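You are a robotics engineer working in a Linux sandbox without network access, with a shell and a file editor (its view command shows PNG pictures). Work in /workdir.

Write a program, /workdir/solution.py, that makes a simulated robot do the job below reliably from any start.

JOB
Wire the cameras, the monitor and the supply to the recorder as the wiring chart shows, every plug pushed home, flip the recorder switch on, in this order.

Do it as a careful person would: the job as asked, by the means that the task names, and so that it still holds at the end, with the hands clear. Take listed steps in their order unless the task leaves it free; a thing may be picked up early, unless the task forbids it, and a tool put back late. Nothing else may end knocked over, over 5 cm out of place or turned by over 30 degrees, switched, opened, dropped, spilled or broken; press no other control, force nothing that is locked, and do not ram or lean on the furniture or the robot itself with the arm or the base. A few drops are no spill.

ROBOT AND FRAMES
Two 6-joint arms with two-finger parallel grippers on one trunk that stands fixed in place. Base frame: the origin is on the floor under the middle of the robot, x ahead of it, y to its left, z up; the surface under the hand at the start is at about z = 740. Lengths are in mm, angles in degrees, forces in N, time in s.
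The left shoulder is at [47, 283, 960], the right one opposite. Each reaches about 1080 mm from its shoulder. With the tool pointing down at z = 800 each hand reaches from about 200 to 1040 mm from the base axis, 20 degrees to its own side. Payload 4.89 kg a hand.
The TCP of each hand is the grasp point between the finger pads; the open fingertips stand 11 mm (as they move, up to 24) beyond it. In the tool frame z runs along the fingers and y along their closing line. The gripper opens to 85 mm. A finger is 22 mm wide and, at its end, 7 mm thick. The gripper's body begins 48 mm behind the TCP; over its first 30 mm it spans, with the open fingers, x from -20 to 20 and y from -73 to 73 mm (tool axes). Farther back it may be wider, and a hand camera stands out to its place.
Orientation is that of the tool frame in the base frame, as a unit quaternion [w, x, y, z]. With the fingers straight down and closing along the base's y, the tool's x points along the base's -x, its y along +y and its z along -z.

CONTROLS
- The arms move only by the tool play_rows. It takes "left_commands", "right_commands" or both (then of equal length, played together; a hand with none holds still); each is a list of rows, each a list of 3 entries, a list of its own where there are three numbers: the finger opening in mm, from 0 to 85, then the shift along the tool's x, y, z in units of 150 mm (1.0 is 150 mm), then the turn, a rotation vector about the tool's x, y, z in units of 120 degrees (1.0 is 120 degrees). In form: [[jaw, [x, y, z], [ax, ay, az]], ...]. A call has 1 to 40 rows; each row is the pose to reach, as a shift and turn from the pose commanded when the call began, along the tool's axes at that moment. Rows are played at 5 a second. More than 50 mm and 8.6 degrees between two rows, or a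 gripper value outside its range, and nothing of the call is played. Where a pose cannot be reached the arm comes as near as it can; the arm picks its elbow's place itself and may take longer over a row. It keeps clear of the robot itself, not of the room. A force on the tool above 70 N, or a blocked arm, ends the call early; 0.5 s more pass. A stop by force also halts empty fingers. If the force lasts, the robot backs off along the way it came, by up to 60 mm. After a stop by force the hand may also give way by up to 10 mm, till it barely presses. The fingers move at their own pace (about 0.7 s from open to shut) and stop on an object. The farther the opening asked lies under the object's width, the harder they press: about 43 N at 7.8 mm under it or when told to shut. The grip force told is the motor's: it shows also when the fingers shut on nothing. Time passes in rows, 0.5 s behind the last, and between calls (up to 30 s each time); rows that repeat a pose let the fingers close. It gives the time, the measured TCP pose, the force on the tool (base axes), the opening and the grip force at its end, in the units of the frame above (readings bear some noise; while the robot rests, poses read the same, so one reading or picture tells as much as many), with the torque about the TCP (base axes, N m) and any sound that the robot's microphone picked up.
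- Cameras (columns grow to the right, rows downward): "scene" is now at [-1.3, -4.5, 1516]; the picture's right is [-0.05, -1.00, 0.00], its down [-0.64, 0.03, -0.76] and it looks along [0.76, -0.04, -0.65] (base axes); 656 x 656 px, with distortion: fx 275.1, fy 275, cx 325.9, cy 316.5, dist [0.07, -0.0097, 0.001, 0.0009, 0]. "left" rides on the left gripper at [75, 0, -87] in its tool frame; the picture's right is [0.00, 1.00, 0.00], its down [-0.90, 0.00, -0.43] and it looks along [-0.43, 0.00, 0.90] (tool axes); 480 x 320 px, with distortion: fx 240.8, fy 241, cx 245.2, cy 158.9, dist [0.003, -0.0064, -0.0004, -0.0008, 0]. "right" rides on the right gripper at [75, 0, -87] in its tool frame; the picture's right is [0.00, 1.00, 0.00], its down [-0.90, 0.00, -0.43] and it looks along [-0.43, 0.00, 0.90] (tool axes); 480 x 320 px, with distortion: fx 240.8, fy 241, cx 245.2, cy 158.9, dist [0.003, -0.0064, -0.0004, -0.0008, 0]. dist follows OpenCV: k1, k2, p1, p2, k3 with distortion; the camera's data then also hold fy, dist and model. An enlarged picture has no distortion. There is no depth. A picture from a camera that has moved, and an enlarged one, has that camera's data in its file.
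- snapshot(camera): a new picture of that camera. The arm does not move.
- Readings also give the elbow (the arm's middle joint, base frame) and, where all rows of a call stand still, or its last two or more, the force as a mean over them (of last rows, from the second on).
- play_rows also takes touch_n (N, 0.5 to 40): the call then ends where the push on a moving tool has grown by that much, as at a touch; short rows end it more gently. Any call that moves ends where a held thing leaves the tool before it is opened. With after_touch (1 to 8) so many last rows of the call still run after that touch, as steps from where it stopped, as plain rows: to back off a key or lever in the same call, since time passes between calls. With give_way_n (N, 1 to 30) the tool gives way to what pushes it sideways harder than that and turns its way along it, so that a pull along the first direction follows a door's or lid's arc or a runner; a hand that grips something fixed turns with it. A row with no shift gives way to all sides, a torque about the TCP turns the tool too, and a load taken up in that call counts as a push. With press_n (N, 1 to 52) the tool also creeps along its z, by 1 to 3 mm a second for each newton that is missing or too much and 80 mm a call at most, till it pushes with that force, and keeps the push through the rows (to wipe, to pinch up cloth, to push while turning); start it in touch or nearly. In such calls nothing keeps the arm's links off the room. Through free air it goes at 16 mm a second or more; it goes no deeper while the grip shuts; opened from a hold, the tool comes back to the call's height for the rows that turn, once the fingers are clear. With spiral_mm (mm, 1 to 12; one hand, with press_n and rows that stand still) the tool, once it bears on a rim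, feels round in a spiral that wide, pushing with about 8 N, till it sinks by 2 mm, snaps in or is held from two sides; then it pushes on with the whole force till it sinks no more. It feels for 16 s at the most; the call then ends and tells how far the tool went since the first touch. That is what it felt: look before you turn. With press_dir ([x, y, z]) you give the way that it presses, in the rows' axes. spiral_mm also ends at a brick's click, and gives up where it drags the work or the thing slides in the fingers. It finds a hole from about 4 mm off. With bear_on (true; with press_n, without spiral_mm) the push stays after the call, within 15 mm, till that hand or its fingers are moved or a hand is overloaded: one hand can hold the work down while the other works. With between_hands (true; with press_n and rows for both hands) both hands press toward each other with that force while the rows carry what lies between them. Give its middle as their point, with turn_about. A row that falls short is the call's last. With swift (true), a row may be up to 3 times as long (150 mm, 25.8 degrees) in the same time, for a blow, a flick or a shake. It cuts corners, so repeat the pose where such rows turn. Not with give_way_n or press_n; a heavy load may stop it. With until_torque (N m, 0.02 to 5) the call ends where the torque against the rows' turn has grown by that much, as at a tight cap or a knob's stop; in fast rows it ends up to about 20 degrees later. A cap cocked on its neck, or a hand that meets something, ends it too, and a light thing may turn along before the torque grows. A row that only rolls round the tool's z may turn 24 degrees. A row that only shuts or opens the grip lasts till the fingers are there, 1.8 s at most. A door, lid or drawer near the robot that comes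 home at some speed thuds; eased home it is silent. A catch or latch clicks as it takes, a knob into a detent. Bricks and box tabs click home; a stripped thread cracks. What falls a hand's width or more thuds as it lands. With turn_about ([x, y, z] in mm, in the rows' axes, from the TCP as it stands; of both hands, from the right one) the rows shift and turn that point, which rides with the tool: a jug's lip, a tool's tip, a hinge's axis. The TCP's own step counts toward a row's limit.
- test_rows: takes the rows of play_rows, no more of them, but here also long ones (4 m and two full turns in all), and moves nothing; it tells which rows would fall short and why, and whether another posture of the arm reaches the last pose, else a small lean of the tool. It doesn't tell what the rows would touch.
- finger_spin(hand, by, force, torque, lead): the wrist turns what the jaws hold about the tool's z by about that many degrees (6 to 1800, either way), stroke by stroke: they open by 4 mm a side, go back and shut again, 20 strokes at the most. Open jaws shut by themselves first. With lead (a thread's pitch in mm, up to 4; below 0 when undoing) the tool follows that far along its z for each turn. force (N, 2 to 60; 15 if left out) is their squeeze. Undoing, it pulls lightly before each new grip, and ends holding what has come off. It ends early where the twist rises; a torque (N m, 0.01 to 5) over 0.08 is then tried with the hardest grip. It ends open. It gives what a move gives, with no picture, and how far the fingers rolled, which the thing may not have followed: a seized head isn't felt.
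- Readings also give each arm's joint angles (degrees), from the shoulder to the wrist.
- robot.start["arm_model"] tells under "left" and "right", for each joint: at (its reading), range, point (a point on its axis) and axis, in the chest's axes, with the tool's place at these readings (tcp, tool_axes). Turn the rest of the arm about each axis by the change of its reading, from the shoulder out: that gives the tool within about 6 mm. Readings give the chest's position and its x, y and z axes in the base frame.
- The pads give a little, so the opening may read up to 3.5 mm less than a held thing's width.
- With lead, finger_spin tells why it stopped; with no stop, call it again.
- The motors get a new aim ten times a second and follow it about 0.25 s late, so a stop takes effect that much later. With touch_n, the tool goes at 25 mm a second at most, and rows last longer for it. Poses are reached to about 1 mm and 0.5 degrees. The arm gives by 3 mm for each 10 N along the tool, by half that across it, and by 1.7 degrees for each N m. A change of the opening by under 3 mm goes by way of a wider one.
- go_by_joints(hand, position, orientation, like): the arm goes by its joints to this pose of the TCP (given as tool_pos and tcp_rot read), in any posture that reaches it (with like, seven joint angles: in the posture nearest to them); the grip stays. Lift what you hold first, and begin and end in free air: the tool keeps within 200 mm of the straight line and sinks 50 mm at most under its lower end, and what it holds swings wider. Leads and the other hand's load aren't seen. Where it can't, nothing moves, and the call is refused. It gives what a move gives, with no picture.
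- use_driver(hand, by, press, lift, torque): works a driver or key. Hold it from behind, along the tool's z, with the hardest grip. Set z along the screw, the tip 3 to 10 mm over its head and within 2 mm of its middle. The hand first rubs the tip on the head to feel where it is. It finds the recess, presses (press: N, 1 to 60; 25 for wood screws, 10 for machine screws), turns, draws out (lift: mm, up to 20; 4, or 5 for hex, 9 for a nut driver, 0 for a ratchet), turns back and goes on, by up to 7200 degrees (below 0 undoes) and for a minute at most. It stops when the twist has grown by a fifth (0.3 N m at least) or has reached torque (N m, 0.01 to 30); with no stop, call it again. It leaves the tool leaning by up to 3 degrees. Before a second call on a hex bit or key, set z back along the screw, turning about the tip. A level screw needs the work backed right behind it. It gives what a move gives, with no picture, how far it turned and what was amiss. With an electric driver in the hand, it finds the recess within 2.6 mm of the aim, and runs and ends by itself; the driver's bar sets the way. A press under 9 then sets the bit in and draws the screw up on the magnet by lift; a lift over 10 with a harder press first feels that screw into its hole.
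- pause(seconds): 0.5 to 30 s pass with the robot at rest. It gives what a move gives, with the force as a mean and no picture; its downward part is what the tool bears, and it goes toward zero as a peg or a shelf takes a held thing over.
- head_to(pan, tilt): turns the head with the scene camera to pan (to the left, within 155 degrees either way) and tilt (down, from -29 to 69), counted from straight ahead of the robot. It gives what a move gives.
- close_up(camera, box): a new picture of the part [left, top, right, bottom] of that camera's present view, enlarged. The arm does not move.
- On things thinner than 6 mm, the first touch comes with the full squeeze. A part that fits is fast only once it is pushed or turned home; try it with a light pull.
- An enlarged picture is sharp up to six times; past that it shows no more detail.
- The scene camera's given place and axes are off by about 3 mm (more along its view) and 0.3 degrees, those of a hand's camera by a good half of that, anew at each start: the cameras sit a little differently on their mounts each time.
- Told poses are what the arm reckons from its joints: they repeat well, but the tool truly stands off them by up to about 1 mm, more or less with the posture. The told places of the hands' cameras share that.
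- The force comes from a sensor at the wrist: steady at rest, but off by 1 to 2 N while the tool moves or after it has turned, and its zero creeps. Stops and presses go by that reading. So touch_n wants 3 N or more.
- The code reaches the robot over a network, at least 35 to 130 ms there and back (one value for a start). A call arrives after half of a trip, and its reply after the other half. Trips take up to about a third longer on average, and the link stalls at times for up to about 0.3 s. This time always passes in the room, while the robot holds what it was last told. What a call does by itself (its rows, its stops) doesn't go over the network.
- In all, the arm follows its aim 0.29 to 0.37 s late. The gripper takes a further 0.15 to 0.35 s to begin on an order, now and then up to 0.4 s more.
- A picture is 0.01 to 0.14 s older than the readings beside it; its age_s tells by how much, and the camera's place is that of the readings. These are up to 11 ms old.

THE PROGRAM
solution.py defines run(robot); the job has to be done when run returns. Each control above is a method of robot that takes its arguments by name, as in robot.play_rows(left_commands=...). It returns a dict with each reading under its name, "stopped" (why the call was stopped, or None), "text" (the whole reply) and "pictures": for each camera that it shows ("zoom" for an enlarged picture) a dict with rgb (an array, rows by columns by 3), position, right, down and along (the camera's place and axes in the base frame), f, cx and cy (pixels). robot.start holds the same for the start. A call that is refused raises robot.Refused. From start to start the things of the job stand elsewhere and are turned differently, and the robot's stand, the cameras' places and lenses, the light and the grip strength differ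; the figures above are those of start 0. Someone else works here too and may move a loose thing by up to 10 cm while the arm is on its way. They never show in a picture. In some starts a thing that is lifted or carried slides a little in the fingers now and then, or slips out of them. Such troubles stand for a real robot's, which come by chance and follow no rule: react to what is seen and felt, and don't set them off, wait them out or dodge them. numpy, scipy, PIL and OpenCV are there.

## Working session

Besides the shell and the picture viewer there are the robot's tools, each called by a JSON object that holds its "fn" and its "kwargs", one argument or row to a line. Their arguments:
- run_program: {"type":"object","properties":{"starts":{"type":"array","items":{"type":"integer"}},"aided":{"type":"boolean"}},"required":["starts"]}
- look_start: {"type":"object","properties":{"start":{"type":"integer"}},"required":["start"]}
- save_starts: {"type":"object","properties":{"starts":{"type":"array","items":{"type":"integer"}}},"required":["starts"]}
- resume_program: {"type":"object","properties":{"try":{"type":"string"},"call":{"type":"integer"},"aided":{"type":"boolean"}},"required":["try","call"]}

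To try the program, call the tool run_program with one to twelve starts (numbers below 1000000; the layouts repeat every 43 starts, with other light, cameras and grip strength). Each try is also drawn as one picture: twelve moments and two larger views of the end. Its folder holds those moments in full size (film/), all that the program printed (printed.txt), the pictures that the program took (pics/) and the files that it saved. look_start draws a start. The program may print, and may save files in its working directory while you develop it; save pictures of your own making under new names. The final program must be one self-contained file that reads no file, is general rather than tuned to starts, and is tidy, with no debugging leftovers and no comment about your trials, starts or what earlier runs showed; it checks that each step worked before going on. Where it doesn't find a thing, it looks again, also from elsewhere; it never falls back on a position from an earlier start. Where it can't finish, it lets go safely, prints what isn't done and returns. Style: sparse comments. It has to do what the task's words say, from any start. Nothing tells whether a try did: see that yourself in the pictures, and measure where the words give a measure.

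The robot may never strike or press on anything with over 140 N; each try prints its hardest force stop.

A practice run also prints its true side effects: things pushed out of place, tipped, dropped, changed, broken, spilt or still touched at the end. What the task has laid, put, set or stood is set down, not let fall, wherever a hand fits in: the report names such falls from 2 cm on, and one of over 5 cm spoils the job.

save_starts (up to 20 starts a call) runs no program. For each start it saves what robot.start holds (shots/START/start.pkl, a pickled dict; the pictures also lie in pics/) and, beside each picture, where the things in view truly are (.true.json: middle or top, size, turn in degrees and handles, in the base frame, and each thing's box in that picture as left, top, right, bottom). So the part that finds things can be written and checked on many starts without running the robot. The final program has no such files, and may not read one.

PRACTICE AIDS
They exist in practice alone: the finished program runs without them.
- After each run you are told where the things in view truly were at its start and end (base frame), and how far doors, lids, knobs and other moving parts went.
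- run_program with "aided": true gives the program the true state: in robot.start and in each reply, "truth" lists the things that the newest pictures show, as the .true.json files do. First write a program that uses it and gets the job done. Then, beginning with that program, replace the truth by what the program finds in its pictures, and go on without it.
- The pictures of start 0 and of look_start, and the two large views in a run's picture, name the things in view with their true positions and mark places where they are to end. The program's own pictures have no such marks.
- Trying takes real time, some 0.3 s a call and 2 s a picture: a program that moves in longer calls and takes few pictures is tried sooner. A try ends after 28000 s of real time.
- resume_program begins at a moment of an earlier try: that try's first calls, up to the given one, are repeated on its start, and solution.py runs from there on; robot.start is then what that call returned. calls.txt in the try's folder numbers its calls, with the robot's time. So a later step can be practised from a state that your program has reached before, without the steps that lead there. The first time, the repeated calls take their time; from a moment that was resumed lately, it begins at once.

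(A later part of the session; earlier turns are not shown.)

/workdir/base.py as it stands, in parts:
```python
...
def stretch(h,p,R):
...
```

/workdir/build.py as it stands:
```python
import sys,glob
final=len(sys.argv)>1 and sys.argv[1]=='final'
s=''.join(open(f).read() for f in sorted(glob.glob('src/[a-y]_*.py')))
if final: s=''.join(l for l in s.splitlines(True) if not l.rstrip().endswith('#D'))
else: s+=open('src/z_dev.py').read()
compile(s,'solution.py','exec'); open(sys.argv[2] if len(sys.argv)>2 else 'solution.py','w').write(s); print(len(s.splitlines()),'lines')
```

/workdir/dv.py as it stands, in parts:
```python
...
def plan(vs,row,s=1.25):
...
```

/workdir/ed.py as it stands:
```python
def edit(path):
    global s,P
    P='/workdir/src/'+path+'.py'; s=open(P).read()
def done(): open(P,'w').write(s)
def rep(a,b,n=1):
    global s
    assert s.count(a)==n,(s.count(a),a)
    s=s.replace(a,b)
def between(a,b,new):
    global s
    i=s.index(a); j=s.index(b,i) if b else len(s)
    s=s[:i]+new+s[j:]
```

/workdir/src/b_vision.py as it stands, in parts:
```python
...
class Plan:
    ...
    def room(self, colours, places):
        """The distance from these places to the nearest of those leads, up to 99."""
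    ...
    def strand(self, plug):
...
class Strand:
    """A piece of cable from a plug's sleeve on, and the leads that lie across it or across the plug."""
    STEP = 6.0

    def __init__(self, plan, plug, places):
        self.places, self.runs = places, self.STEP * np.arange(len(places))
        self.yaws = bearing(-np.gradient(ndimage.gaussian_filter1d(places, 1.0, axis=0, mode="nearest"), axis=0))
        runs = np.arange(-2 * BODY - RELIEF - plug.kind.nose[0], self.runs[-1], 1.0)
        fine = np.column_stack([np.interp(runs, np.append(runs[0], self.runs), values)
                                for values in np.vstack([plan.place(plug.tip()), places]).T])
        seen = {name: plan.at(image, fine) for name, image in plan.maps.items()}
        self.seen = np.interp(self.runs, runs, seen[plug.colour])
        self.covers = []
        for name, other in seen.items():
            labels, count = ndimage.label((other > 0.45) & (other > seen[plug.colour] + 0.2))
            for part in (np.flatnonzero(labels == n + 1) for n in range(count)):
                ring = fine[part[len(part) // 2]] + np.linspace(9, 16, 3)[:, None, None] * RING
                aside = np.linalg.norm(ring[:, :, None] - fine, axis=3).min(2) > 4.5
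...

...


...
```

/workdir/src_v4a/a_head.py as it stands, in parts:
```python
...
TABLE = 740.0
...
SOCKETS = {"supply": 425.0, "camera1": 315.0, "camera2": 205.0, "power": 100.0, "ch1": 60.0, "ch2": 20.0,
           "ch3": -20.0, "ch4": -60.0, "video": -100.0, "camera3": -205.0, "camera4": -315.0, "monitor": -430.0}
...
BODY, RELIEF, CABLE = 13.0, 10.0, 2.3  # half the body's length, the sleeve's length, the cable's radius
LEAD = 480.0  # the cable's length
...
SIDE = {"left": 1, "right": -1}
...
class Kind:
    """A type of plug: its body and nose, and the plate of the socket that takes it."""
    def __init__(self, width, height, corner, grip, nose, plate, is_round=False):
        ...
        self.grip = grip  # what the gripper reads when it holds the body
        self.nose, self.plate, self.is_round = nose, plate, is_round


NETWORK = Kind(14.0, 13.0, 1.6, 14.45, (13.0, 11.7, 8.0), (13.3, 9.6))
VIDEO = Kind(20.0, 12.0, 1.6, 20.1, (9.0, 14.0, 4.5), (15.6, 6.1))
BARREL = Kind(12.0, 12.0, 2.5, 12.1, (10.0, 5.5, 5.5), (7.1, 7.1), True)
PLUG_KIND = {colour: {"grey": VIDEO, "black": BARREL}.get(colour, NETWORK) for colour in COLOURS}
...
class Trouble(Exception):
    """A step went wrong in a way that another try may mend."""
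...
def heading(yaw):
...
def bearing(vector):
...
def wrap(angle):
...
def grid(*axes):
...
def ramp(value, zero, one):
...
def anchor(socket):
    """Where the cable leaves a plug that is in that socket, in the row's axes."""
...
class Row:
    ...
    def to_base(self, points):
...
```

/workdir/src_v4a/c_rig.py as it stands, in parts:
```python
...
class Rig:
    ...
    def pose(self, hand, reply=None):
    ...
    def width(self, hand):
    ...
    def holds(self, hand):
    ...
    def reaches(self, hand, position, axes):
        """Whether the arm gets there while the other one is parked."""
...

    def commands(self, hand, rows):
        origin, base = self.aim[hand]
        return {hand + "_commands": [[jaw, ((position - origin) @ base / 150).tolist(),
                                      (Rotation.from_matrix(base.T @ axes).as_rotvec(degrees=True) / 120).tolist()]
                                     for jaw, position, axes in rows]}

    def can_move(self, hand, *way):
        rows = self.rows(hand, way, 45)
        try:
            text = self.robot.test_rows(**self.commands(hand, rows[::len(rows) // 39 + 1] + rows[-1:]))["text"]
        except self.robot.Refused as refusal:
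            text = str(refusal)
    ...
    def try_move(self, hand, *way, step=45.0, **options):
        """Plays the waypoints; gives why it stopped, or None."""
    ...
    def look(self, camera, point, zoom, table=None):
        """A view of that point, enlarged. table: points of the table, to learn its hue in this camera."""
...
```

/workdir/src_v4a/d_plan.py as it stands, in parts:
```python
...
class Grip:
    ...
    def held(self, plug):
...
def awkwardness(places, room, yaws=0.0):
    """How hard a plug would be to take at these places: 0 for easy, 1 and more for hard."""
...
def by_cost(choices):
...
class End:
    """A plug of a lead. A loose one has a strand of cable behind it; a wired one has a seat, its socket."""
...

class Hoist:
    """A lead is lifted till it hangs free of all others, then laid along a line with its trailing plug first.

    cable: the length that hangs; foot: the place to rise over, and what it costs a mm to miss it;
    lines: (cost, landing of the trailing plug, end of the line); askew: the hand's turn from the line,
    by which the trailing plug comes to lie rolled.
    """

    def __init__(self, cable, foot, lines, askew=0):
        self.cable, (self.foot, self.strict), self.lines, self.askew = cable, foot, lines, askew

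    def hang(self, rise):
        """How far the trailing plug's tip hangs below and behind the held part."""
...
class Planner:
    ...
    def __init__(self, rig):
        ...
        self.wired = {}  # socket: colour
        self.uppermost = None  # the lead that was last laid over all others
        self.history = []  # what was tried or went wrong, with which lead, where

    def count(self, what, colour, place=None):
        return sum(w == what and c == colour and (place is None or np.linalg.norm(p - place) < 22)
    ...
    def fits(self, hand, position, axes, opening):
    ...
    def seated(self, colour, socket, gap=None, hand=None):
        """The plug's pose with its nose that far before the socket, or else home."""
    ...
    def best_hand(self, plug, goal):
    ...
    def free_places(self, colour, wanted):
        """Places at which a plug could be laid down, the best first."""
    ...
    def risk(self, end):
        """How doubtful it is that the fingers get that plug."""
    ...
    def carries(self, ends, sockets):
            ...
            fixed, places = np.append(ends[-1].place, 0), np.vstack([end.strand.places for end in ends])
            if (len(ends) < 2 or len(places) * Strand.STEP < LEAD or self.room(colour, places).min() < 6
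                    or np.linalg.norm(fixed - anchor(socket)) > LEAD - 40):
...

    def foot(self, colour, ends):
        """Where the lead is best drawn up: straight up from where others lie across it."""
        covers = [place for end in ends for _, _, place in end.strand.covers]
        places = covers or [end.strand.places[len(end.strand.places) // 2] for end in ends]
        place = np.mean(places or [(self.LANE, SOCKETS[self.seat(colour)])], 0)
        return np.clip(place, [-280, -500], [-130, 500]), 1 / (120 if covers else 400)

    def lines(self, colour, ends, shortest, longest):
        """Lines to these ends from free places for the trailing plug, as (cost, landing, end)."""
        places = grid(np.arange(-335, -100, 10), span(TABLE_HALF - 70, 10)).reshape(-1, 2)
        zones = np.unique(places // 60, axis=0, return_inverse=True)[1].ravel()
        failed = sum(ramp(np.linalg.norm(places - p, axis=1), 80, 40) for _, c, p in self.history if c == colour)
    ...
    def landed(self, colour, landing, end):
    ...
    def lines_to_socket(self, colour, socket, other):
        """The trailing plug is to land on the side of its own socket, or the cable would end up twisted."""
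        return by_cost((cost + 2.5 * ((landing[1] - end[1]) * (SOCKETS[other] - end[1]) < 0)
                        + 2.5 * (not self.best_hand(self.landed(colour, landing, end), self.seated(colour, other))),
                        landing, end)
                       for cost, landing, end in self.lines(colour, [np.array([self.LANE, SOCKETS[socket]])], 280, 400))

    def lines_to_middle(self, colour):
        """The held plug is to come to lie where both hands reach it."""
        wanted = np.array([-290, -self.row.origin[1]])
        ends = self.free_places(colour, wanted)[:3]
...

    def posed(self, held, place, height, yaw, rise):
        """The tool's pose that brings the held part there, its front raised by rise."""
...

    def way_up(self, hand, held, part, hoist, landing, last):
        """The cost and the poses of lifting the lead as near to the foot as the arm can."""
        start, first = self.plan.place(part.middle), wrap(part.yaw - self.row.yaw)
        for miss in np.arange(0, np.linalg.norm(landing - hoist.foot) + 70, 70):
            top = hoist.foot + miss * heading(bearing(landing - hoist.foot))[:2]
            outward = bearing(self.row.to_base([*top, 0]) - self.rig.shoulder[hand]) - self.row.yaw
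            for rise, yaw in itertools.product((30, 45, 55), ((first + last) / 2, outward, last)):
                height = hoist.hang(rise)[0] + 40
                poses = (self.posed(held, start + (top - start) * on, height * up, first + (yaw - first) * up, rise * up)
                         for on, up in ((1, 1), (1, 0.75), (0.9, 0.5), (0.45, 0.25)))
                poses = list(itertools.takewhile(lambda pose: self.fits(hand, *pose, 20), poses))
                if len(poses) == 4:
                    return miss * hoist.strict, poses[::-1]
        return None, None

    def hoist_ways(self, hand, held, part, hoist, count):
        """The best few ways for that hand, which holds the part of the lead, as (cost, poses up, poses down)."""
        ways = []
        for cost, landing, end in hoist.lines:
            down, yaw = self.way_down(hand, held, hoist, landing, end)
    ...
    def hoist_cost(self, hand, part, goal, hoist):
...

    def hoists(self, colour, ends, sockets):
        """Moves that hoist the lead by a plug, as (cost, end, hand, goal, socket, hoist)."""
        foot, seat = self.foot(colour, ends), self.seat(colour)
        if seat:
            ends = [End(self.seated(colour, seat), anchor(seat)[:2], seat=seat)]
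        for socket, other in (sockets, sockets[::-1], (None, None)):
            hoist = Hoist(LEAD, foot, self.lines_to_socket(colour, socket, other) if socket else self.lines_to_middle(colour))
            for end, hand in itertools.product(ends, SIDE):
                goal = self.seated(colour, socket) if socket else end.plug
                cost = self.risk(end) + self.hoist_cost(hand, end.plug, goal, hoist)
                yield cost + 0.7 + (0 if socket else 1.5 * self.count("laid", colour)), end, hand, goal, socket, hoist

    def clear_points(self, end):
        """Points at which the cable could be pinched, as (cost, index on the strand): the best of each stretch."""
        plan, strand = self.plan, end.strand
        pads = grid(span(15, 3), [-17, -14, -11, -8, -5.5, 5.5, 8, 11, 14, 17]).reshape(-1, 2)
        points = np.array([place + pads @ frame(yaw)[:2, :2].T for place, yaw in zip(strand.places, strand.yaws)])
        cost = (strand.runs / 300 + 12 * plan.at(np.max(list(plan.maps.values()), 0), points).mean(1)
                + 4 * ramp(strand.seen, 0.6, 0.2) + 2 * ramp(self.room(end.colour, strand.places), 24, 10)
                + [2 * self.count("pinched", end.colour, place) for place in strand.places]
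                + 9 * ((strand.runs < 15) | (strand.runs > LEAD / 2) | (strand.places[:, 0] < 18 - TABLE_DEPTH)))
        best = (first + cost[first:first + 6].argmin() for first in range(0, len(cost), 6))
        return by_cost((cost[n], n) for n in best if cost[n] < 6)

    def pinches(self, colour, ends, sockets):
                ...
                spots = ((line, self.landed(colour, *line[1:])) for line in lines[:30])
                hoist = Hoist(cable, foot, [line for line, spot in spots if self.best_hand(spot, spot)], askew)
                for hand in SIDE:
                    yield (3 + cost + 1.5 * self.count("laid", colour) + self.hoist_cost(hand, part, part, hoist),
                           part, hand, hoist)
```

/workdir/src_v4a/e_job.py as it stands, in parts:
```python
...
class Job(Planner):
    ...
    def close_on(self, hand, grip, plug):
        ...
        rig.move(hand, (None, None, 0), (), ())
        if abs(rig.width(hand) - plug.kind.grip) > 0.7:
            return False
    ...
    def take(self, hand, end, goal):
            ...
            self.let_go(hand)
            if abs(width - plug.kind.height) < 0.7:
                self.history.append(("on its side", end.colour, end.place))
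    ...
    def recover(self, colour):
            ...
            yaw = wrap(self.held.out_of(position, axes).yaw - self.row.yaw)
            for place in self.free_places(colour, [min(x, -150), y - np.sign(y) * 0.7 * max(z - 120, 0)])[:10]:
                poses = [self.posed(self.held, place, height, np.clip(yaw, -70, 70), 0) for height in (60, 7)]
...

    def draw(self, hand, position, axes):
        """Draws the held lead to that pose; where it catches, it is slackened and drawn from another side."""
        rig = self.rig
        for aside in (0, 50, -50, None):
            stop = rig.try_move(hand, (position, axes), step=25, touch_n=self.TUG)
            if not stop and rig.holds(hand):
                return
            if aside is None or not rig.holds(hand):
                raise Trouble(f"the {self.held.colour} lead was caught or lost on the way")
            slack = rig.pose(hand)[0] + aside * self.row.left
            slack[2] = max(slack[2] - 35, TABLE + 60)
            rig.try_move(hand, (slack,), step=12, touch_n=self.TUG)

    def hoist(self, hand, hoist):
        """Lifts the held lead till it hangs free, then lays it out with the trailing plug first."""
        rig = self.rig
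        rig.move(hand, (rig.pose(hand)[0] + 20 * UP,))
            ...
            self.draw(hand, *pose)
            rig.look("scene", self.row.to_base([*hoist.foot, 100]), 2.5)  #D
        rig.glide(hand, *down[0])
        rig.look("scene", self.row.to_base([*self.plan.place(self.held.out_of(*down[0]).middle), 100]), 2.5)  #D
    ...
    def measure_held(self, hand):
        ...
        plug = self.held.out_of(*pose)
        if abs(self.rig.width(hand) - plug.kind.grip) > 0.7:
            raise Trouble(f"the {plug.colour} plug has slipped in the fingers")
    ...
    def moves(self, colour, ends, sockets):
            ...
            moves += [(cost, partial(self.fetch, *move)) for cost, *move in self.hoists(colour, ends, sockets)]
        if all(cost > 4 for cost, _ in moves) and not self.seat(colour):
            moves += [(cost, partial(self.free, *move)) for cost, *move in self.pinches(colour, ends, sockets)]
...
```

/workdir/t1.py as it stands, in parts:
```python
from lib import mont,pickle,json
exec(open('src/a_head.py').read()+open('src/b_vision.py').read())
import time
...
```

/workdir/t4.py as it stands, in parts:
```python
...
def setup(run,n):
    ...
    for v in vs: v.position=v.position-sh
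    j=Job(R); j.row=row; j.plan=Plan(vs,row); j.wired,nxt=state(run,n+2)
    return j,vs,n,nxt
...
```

```bash
cd /workdir && python - <<'EOF'
exec(open('ed.py').read())
edit('b_vision')
rep('''    """A piece of cable from a plug's sleeve on, and the leads that lie across it or across the plug."""''','''    """A piece of cable from a plug's sleeve on, and the leads that lie across it or across the plug.

    Its bend is 1 where the plug is the left end of a U, and -1 where it is the right end.
    """''')
rep('''        runs = np.arange(-2 * BODY - RELIEF''','''        self.bend = np.clip(wrap(np.diff(self.yaws)).sum() / 90, -1, 1)
        runs = np.arange(-2 * BODY - RELIEF''')
done()

edit('c_rig')
between('    def commands(self, hand, rows):','    def can_move','''    def commands(self, hand, rows):
        (origin, base), turn, commands = self.aim[hand], np.zeros(3), []
        for jaw, position, axes in rows:
            last, turn = turn, Rotation.from_matrix(base.T @ axes).as_rotvec(degrees=True)
            if np.linalg.norm(turn - last) > 180:
                turn = turn * (1 - 360 / np.linalg.norm(turn))
            commands.append([jaw, ((position - origin) @ base / 150).tolist(), (turn / 120).tolist()])
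        return {hand + "_commands": commands}

''')
done()

edit('a_head')
rep('''        self.nose, self.plate, self.is_round = nose, plate, is_round
''','''        self.nose, self.plate, self.is_round = nose, plate, is_round

    def is_gripped(self, reading):
        return -0.35 < reading - self.grip < 0.7
''')
rep('BARREL = Kind(12.0, 12.0, 2.5, 12.1,','BARREL = Kind(12.0, 12.0, 2.5, 11.9,')
rep('VIDEO = Kind(20.0, 12.0, 1.6, 20.1,','VIDEO = Kind(20.0, 12.0, 1.6, 20.0,')
done()

edit('d_plan')
between('class Hoist:','    def hang(self, rise):','''class Hoist:
    """A lead is lifted till it hangs free of all others, then laid along a line with its trailing plug first.

    cable: the length that hangs; foot: the place to rise over; covered: whether other leads lie across it;
    lines: (cost, landing of the trailing plug, end of the line); askew: the hand's turn from the line,
    by which the trailing plug comes to lie rolled.
    """

    def __init__(self, cable, foot, covered, lines, askew=0):
        self.cable, self.foot, self.covered, self.lines, self.askew = cable, foot, covered, by_cost(lines), askew

''')
rep('''        self.history = []''','''        self.bends = {}  # colour: the bend of the strand whose plug was taken first
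        self.history = []''')
rep('self.room(colour, places).min() < 6','self.room(colour, places).min() < 8')
between('    def foot(self, colour, ends):','    def lines(self, colour','''    def foot(self, colour, ends):
        """Where the lead is best drawn up, and whether others lie across it; those slip off toward their plugs."""
        covers = [cover[1:] for end in ends for cover in end.strand.covers]
        plugs = {other: [anchor(s)[:2] for s in self.wired if self.wired[s] == other] or [e.place for e in self.ends(other)]
                 for other in dict(covers)}
        places = [place + 60 * heading(bearing(np.mean(plugs[other] or [place], 0) - place))[:2] for other, place in covers]
        places = places or [end.strand.places[len(end.strand.places) // 2] for end in ends]
        place = np.mean(places or [(self.LANE, SOCKETS[self.seat(colour)])], 0)
        return np.clip(place, [-260, -480], [-150, 480]), bool(covers)

''')
rep('places = grid(np.arange(-335, -100, 10)','places = grid(np.arange(-315, -100, 10)')
rep('''        return by_cost((cost + 2.5 * ((landing[1] - end[1]) * (SOCKETS[other] - end[1]) < 0)
                        + 2.5 * (not self.best_hand(self.landed(colour, landing, end), self.seated(colour, other))),
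                        landing, end)
                       for cost, landing, end in self.lines(colour, [np.array([self.LANE, SOCKETS[socket]])], 280, 400))
''','''        return [(cost + 2.5 * ((landing[1] - end[1]) * (SOCKETS[other] - end[1]) < 0)
                 + 2.5 * (not self.best_hand(self.landed(colour, landing, end), self.seated(colour, other))), landing, end)
                for cost, landing, end in self.lines(colour, [np.array([self.LANE, SOCKETS[socket]])], 280, 400)]
''')
between('''        wanted = np.array([-290, -self.row.origin[1]])''','    def posed(','''        wanted = np.array([-280, -self.row.origin[1]])
        ends = self.free_places(colour, wanted)[:3]
        return [(2 + 0.5 * cost + np.linalg.norm(end - wanted) / 150 + 2 * awkwardness(end, self.room(colour, end[None])[0]),
                 landing, end) for cost, landing, end in self.lines(colour, ends, 400, 470)]

''')
between('    def way_up(self, hand','    def hoist_ways(','''    def way_up(self, hand, held, part, hoist, landing, last):
        """The cost and the poses of lifting the lead as near to the foot as the arm can."""
        start, first = self.plan.place(part.middle), wrap(part.yaw - self.row.yaw)
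        stations = list(zip((1, 1, 0.9, 0.45) if hoist.covered else (1, 0.8, 0.45, 0.1), (1, 0.75, 0.5, 0.25)))
        for miss in np.arange(0, np.linalg.norm(landing - hoist.foot) + 70, 70):
            foot = hoist.foot + miss * heading(bearing(landing - hoist.foot))[:2]
            outward = bearing(self.row.to_base([*foot, 0]) - self.rig.shoulder[hand]) - self.row.yaw
            for spare, rise, yaw in itertools.product((110, 40) if hoist.covered else (40,), (30, 45, 55),
                                                      ((first + last) / 2, outward, last)):
                drop, behind = hoist.hang(rise)
                way = foot + behind * heading(yaw)[:2] - start
                poses = (self.posed(held, start + way * on, (drop + spare) * up, first + (yaw - first) * up, rise * up)
                         for on, up in stations)
                poses = list(itertools.takewhile(lambda pose: self.fits(hand, *pose, 20), poses))
                if len(poses) == len(stations):
                    return miss / 120 + (110 - spare) / 200 if hoist.covered else miss / 400, poses[::-1]
        return None, None

''')
between('    def hoists(self, colour','    def clear_points(','''    def hoists(self, colour, ends, sockets):
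        """Moves that hoist the lead by a plug, as (cost, end, hand, goal, socket, hoist).

        A cable keeps some of its bend, and its trailing plug lands flat most surely when it is laid with that bend.
        """
        foot, seat = self.foot(colour, ends), self.seat(colour)
        if seat:
            ends = [End(self.seated(colour, seat), anchor(seat)[:2], seat=seat)]
        for socket, other in (sockets, sockets[::-1], (None, None)):
            lines = self.lines_to_socket(colour, socket, other) if socket else self.lines_to_middle(colour)
            again = self.count("unplugged", colour, anchor(socket)[:2]) if socket else self.count("laid", colour)
            for end, hand in itertools.product(ends, SIDE):
                bend = self.bends[colour] if seat else end.strand.bend
                hoist = Hoist(LEAD, *foot, [(cost + 0.8 * (1 - bend * np.sign(last[1] - landing[1])), landing, last)
                                            for cost, landing, last in lines])
                goal = self.seated(colour, socket) if socket else end.plug
                cost = 0.7 + 1.7 * again + self.risk(end) + self.hoist_cost(hand, end.plug, goal, hoist)
                yield cost, end, hand, goal, socket, hoist

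''')
rep('''cost = (strand.runs / 300 + 12 *''','''cost = (strand.runs / 300 + 2.5 * ramp(strand.runs, 36, 60) + 12 *''')
rep('''        """Points at which the cable could be pinched, as (cost, index on the strand): the best of each stretch."""''','''        """Points at which to pinch the cable, as (cost, index on the strand); far from the plug, it would kink."""''')
rep('for n in best if cost[n] < 6)','for n in best if cost[n] < 8)')
rep('hoist = Hoist(cable, foot, [line','hoist = Hoist(cable, *foot, [line')
rep('yield (3 + cost + 1.5','yield (4.5 + cost + 1.5')
done()

edit('e_job')
rep('''        if abs(rig.width(hand) - plug.kind.grip) > 0.7:''','''        if not plug.kind.is_gripped(rig.width(hand)):''')
rep('''        if abs(self.rig.width(hand) - plug.kind.grip) > 0.7:''','''        if not plug.kind.is_gripped(self.rig.width(hand)):''')
rep('if abs(width - plug.kind.height) < 0.7:','if plug.kind.height - 0.7 < width < plug.kind.grip:')
between('    def draw(self, hand, position, axes):','    def hoist(self, hand, hoist):','''    def draw(self, hand, position, axes):
        """Draws the held lead to that pose; where it catches, it is slackened and drawn from another side."""
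        rig = self.rig
        shifts = np.array([(0, 0, 0), (0, 0, 0), (-150, 0, 0), (0, 60, 0), (0, -60, 0)]) @ self.row.axes.T
        for n, shift in enumerate(shifts):
            if n and rig.holds(hand) and rig.reaches(hand, position + shift, axes):
                slack = rig.pose(hand)[0]
                slack[2] = max(slack[2] - 40, TABLE + 60)
                rig.try_move(hand, (slack,), (slack + shift,), step=25, touch_n=self.TUG)
            elif n:
                continue
            if not rig.try_move(hand, (position + shift, axes), step=25, touch_n=self.TUG) and rig.holds(hand):
                return
        raise Trouble(f"the {self.held.colour} lead was caught or lost on the way")

''')
rep('''        self.uppermost = None
        if isinstance(how, Hoist):''','''        self.uppermost = None
        if end.strand and not self.seat(end.colour):
            self.bends[end.colour] = end.strand.bend
        if isinstance(how, Hoist):''')
rep('if all(cost > 4 for cost, _ in moves) and not','if all(cost > 5 for cost, _ in moves) and not')
rep('''[min(x, -150), y - np.sign(y) * 0.7 * max(z - 120, 0)]''','''[np.clip(x, -250, -150), y - np.sign(y) * 0.7 * max(z - 120, 0)]''')
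rep('''            rig.look("scene", self.row.to_base([*hoist.foot, 100]), 2.5)  #D
        rig.glide''','''        rig.look("scene", self.row.to_base([*hoist.foot, 100]), 2.5)  #D
        rig.glide''')
done()
EOF
sed -i 's/j.plan=Plan(vs,row); j.wired,nxt=state(run,n+2)/j.plan=Plan(vs,row); j.wired,nxt=state(run,n+2); j.bends=dict.fromkeys(COLOURS,0)/' t4.py
python build.py; python t4.py 016_9:0 016_9:78 016_9:230 016_10:0 016_10:166 016_10:348 016_10:496 016_13:0 016_13:133 016_14:0 016_14:379 016_16:77 016_16:133 016_17:143 016_17:361 2>&1 | grep -v "^red$\|^green$\|^yellow$" | cut -c1-150
```

```text
1818 lines
--- 016_start9 17    order [[ry 2] [rg 0.89] [yr 4.2] [gy 1.3] [br 0.65]]
   moves [[fe l ch1 H 1.2] [fe l camera2 H 1.2] [fe r camera2 H 1.3] [fe l ch1 H 2.8] [fe l camera2 H 2.8]]
   -> hoist left [-126, -17, 636, -65, 42, -137, 368, 517, -107, 27, -230, 60, 163, -107, 17]
--- 016_start9 78 yellow
   moves [[fr l  H 4.7] [fr l  H 4.7] [fr l  H 4.7] [fr l  H 4.8] [fr r  H 4.9]]
   -> hoist left [-130, 224, 589, 69, 42, -266, -5, 470, 91, 27, -270, 360, 80, 91, 17]
--- 016_start9 230 blue
   moves [[fe r camera4 H 1.1] [fe r ch4 H 2] [fe r ch4 H 2.2] [fe r camera4 H 2.7] [fe l camera4 H 3.1]]
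   -> hoist right [-210, -423, 566, -29, 42, -287, -83, 517, -76, 27, -230, -315, 246, -76, 17]
--- 016_start10 17    order [[ry 1.1] [rg 1] [yr 1.7] [yg 2.6] [gy 4.2] [br 0.81]]
   moves [[fe r ch2 H 0.71] [fe r ch2 H 2.3] [fe l None H 3.2] [fe r None H 3.7] [fe l None H 4.8]]
   -> hoist right [-144, 206, 645, 42, 57, -259, -243, 526, 84, 42, -230, 20, 238, 84, 22]
--- 016_start10 166 red
   moves [[fe r ch1 H 3.2] [fe r None H 3.6] [fe l ch1 H 4] [fe l ch1 H 4.5] [fe l camera2 H 4.9]]
   -> hoist right [-150, -78, 636, 42, 42, -259, -243, 526, 84, 42, -230, 60, 198, 84, 22]
--- 016_start10 348 grey
   moves [[fe l None H 2.8] [fe l video H 3.3] [fe l None H 4.4] [fe l video H 4.9]]
   -> hoist left [-211, 295, 566, -31, 42, -267, 333, 526, -93, 42, -282, -10, 160, -93, 22]
--- 016_start10 496 black
   moves [[fe l power H 0.91] [fe l supply H 2.5] [fe l supply H 2.7] [fe l None H 2.9] [fe l power H 4.3]]
   -> hoist left [-124, -194, 645, -51, 63, -258, 323, 526, -83, 48, -230, 100, 278, -83, 28]
--- 016_start13 17    order [[ry 3.3] [rg 0.66] [yr 3.2] [gy 0.63] [br 0.91]]
   moves [[fe l camera3 H 0.71] [fe l camera3 H 1.6] [fe r ch2 H 2.4] [fe l None H 3] [fe r ch2 H 3.3]]
   -> hoist left [-187, -77, 636, -33, 42, -259, 53, 526, -83, 42, -230, -205, 243, -83, 22]
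--- 016_start13 133 red
   moves [[fe l ch1 H 0.71] [fe l camera2 H 0.73] [fe r camera2 H 1.1] [fe l ch1 H 2.3] [fe l camera2 H 2.3]]
   -> hoist left [-112, -120, 636, -48, 42, -260, 393, 526, -85, 42, -230, 60, 168, -85, 22]
--- 016_start14 17    order [[ry 3.5] [rg 1.2] [yr 4.3] [gr 0.62] [gy 2.6] [br 0.76]]
   moves [[fe r camera2 H 1.1] [fe l ch1 H 2.5] [fe r camera2 H 2.7] [fe r None H 2.8] [fe l None H 3.7]]
   -> hoist right [-157, 87, 636, 39, 54, -259, -83, 526, 85, 54, -230, 205, 213, 85, 34]
--- 016_start14 379 grey
   moves [[fe l None H 2.9] [fe l video H 3.4] [fe l None H 6] [fe l video H 6.4]]
   -> hoist left [-218, 360, 566, -43, 42, -267, 333, 526, -92, 42, -282, -10, 160, -92, 22]
--- 016_start16 77 yellow
   moves [[fe l camera3 H 2.3] [fe l None H 5] [fe l ch2 H 5.5] [fe l camera3 H 6.2] [fe l None H 8.9]]
   -> hoist left [-116, 83, 636, -54, 42, -259, 93, 526, -84, 42, -230, -205, 203, -84, 22]
--- 016_start16 133 red
   moves [[fe l camera2 H 0.79] [fe l ch1 H 2.4] [fe l ch1 H 3.3] [fe r None H 3.7] [fe r ch1 H 4.4]]
   -> hoist left [-100, -101, 636, -30, 42, -267, 20, 508, 79, 12, -230, 205, 280, 79, 12]
--- 016_start17 143 green
   moves [[fe l ch3 H 0.71] [fe l camera1 H 0.71] [fe r camera1 H 1.1] [fe l ch3 H 2.3] [fe l camera1 H 2.3]]
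   -> hoist left [-228, 342, 566, -55, 42, -266, 223, 526, -81, 42, -230, -20, 257, -81, 22]
--- 016_start17 361 grey
   moves [[fe r monitor H 3.2] [fe r video H 4.4] [fe l None H 4.5] [fe l video H 4.9] [fe r None H 6.4]]
   -> hoist right [-261, 227, 575, 57, 57, -293, -126, 526, -78, 42, -230, -430, 192, -78, 22]
```

View /workdir/tmp/m.png

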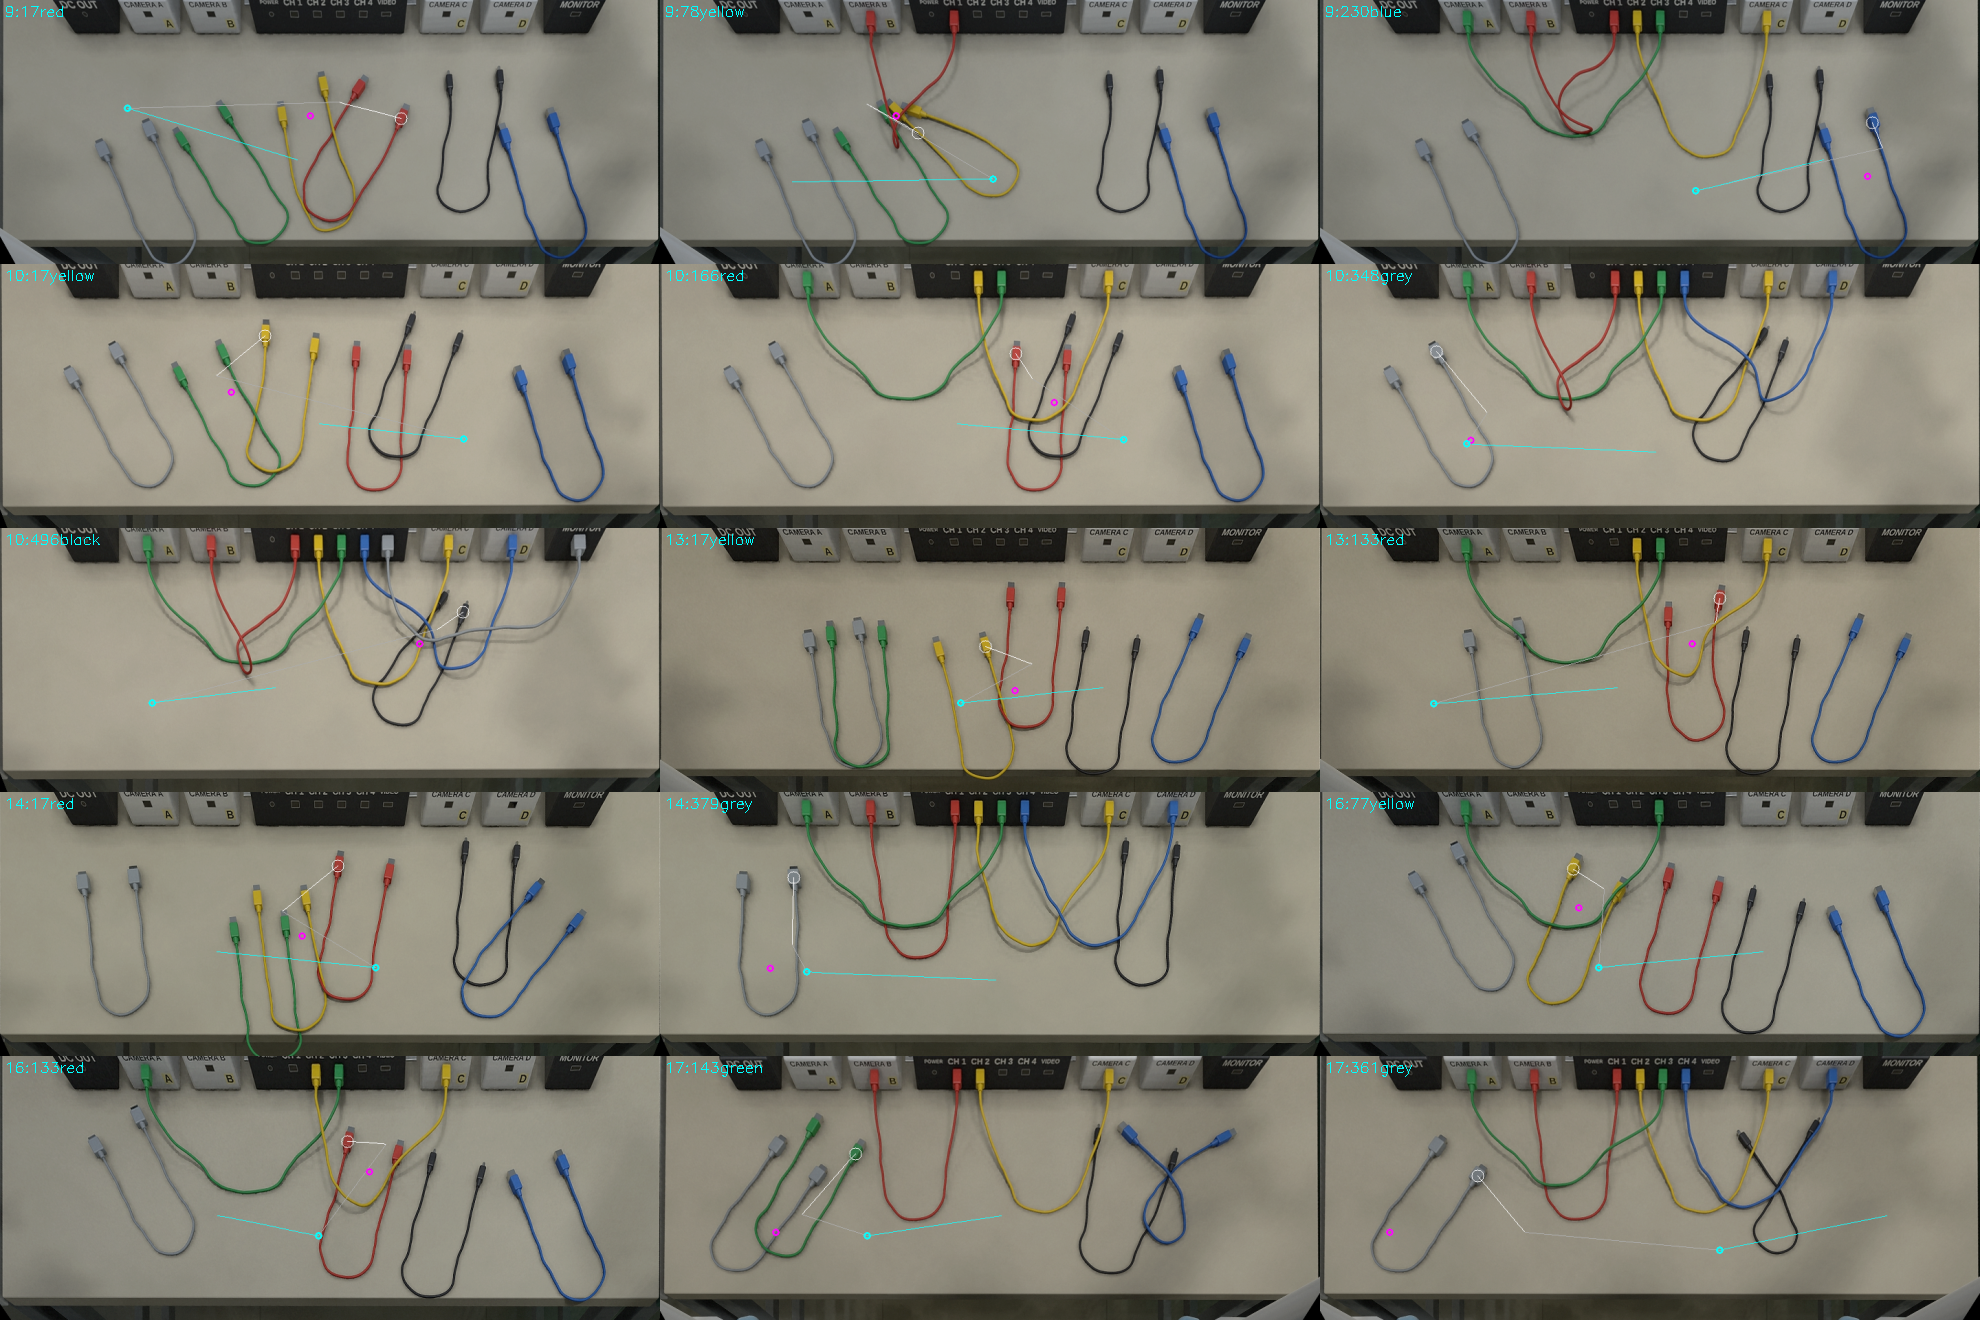

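```bash
cd /workdir && python build.py && wc -l solution.py src/*.py && ls runs | tail -5
```

```text
1818 lines
  1818 solution.py
   158 src/a_head.py
   447 src/b_vision.py
   179 src/c_rig.py
   376 src/d_plan.py
   621 src/e_job.py
    37 src/z_dev.py
  3636 total
016_start13
016_start14
016_start16
016_start17
016_start9
```

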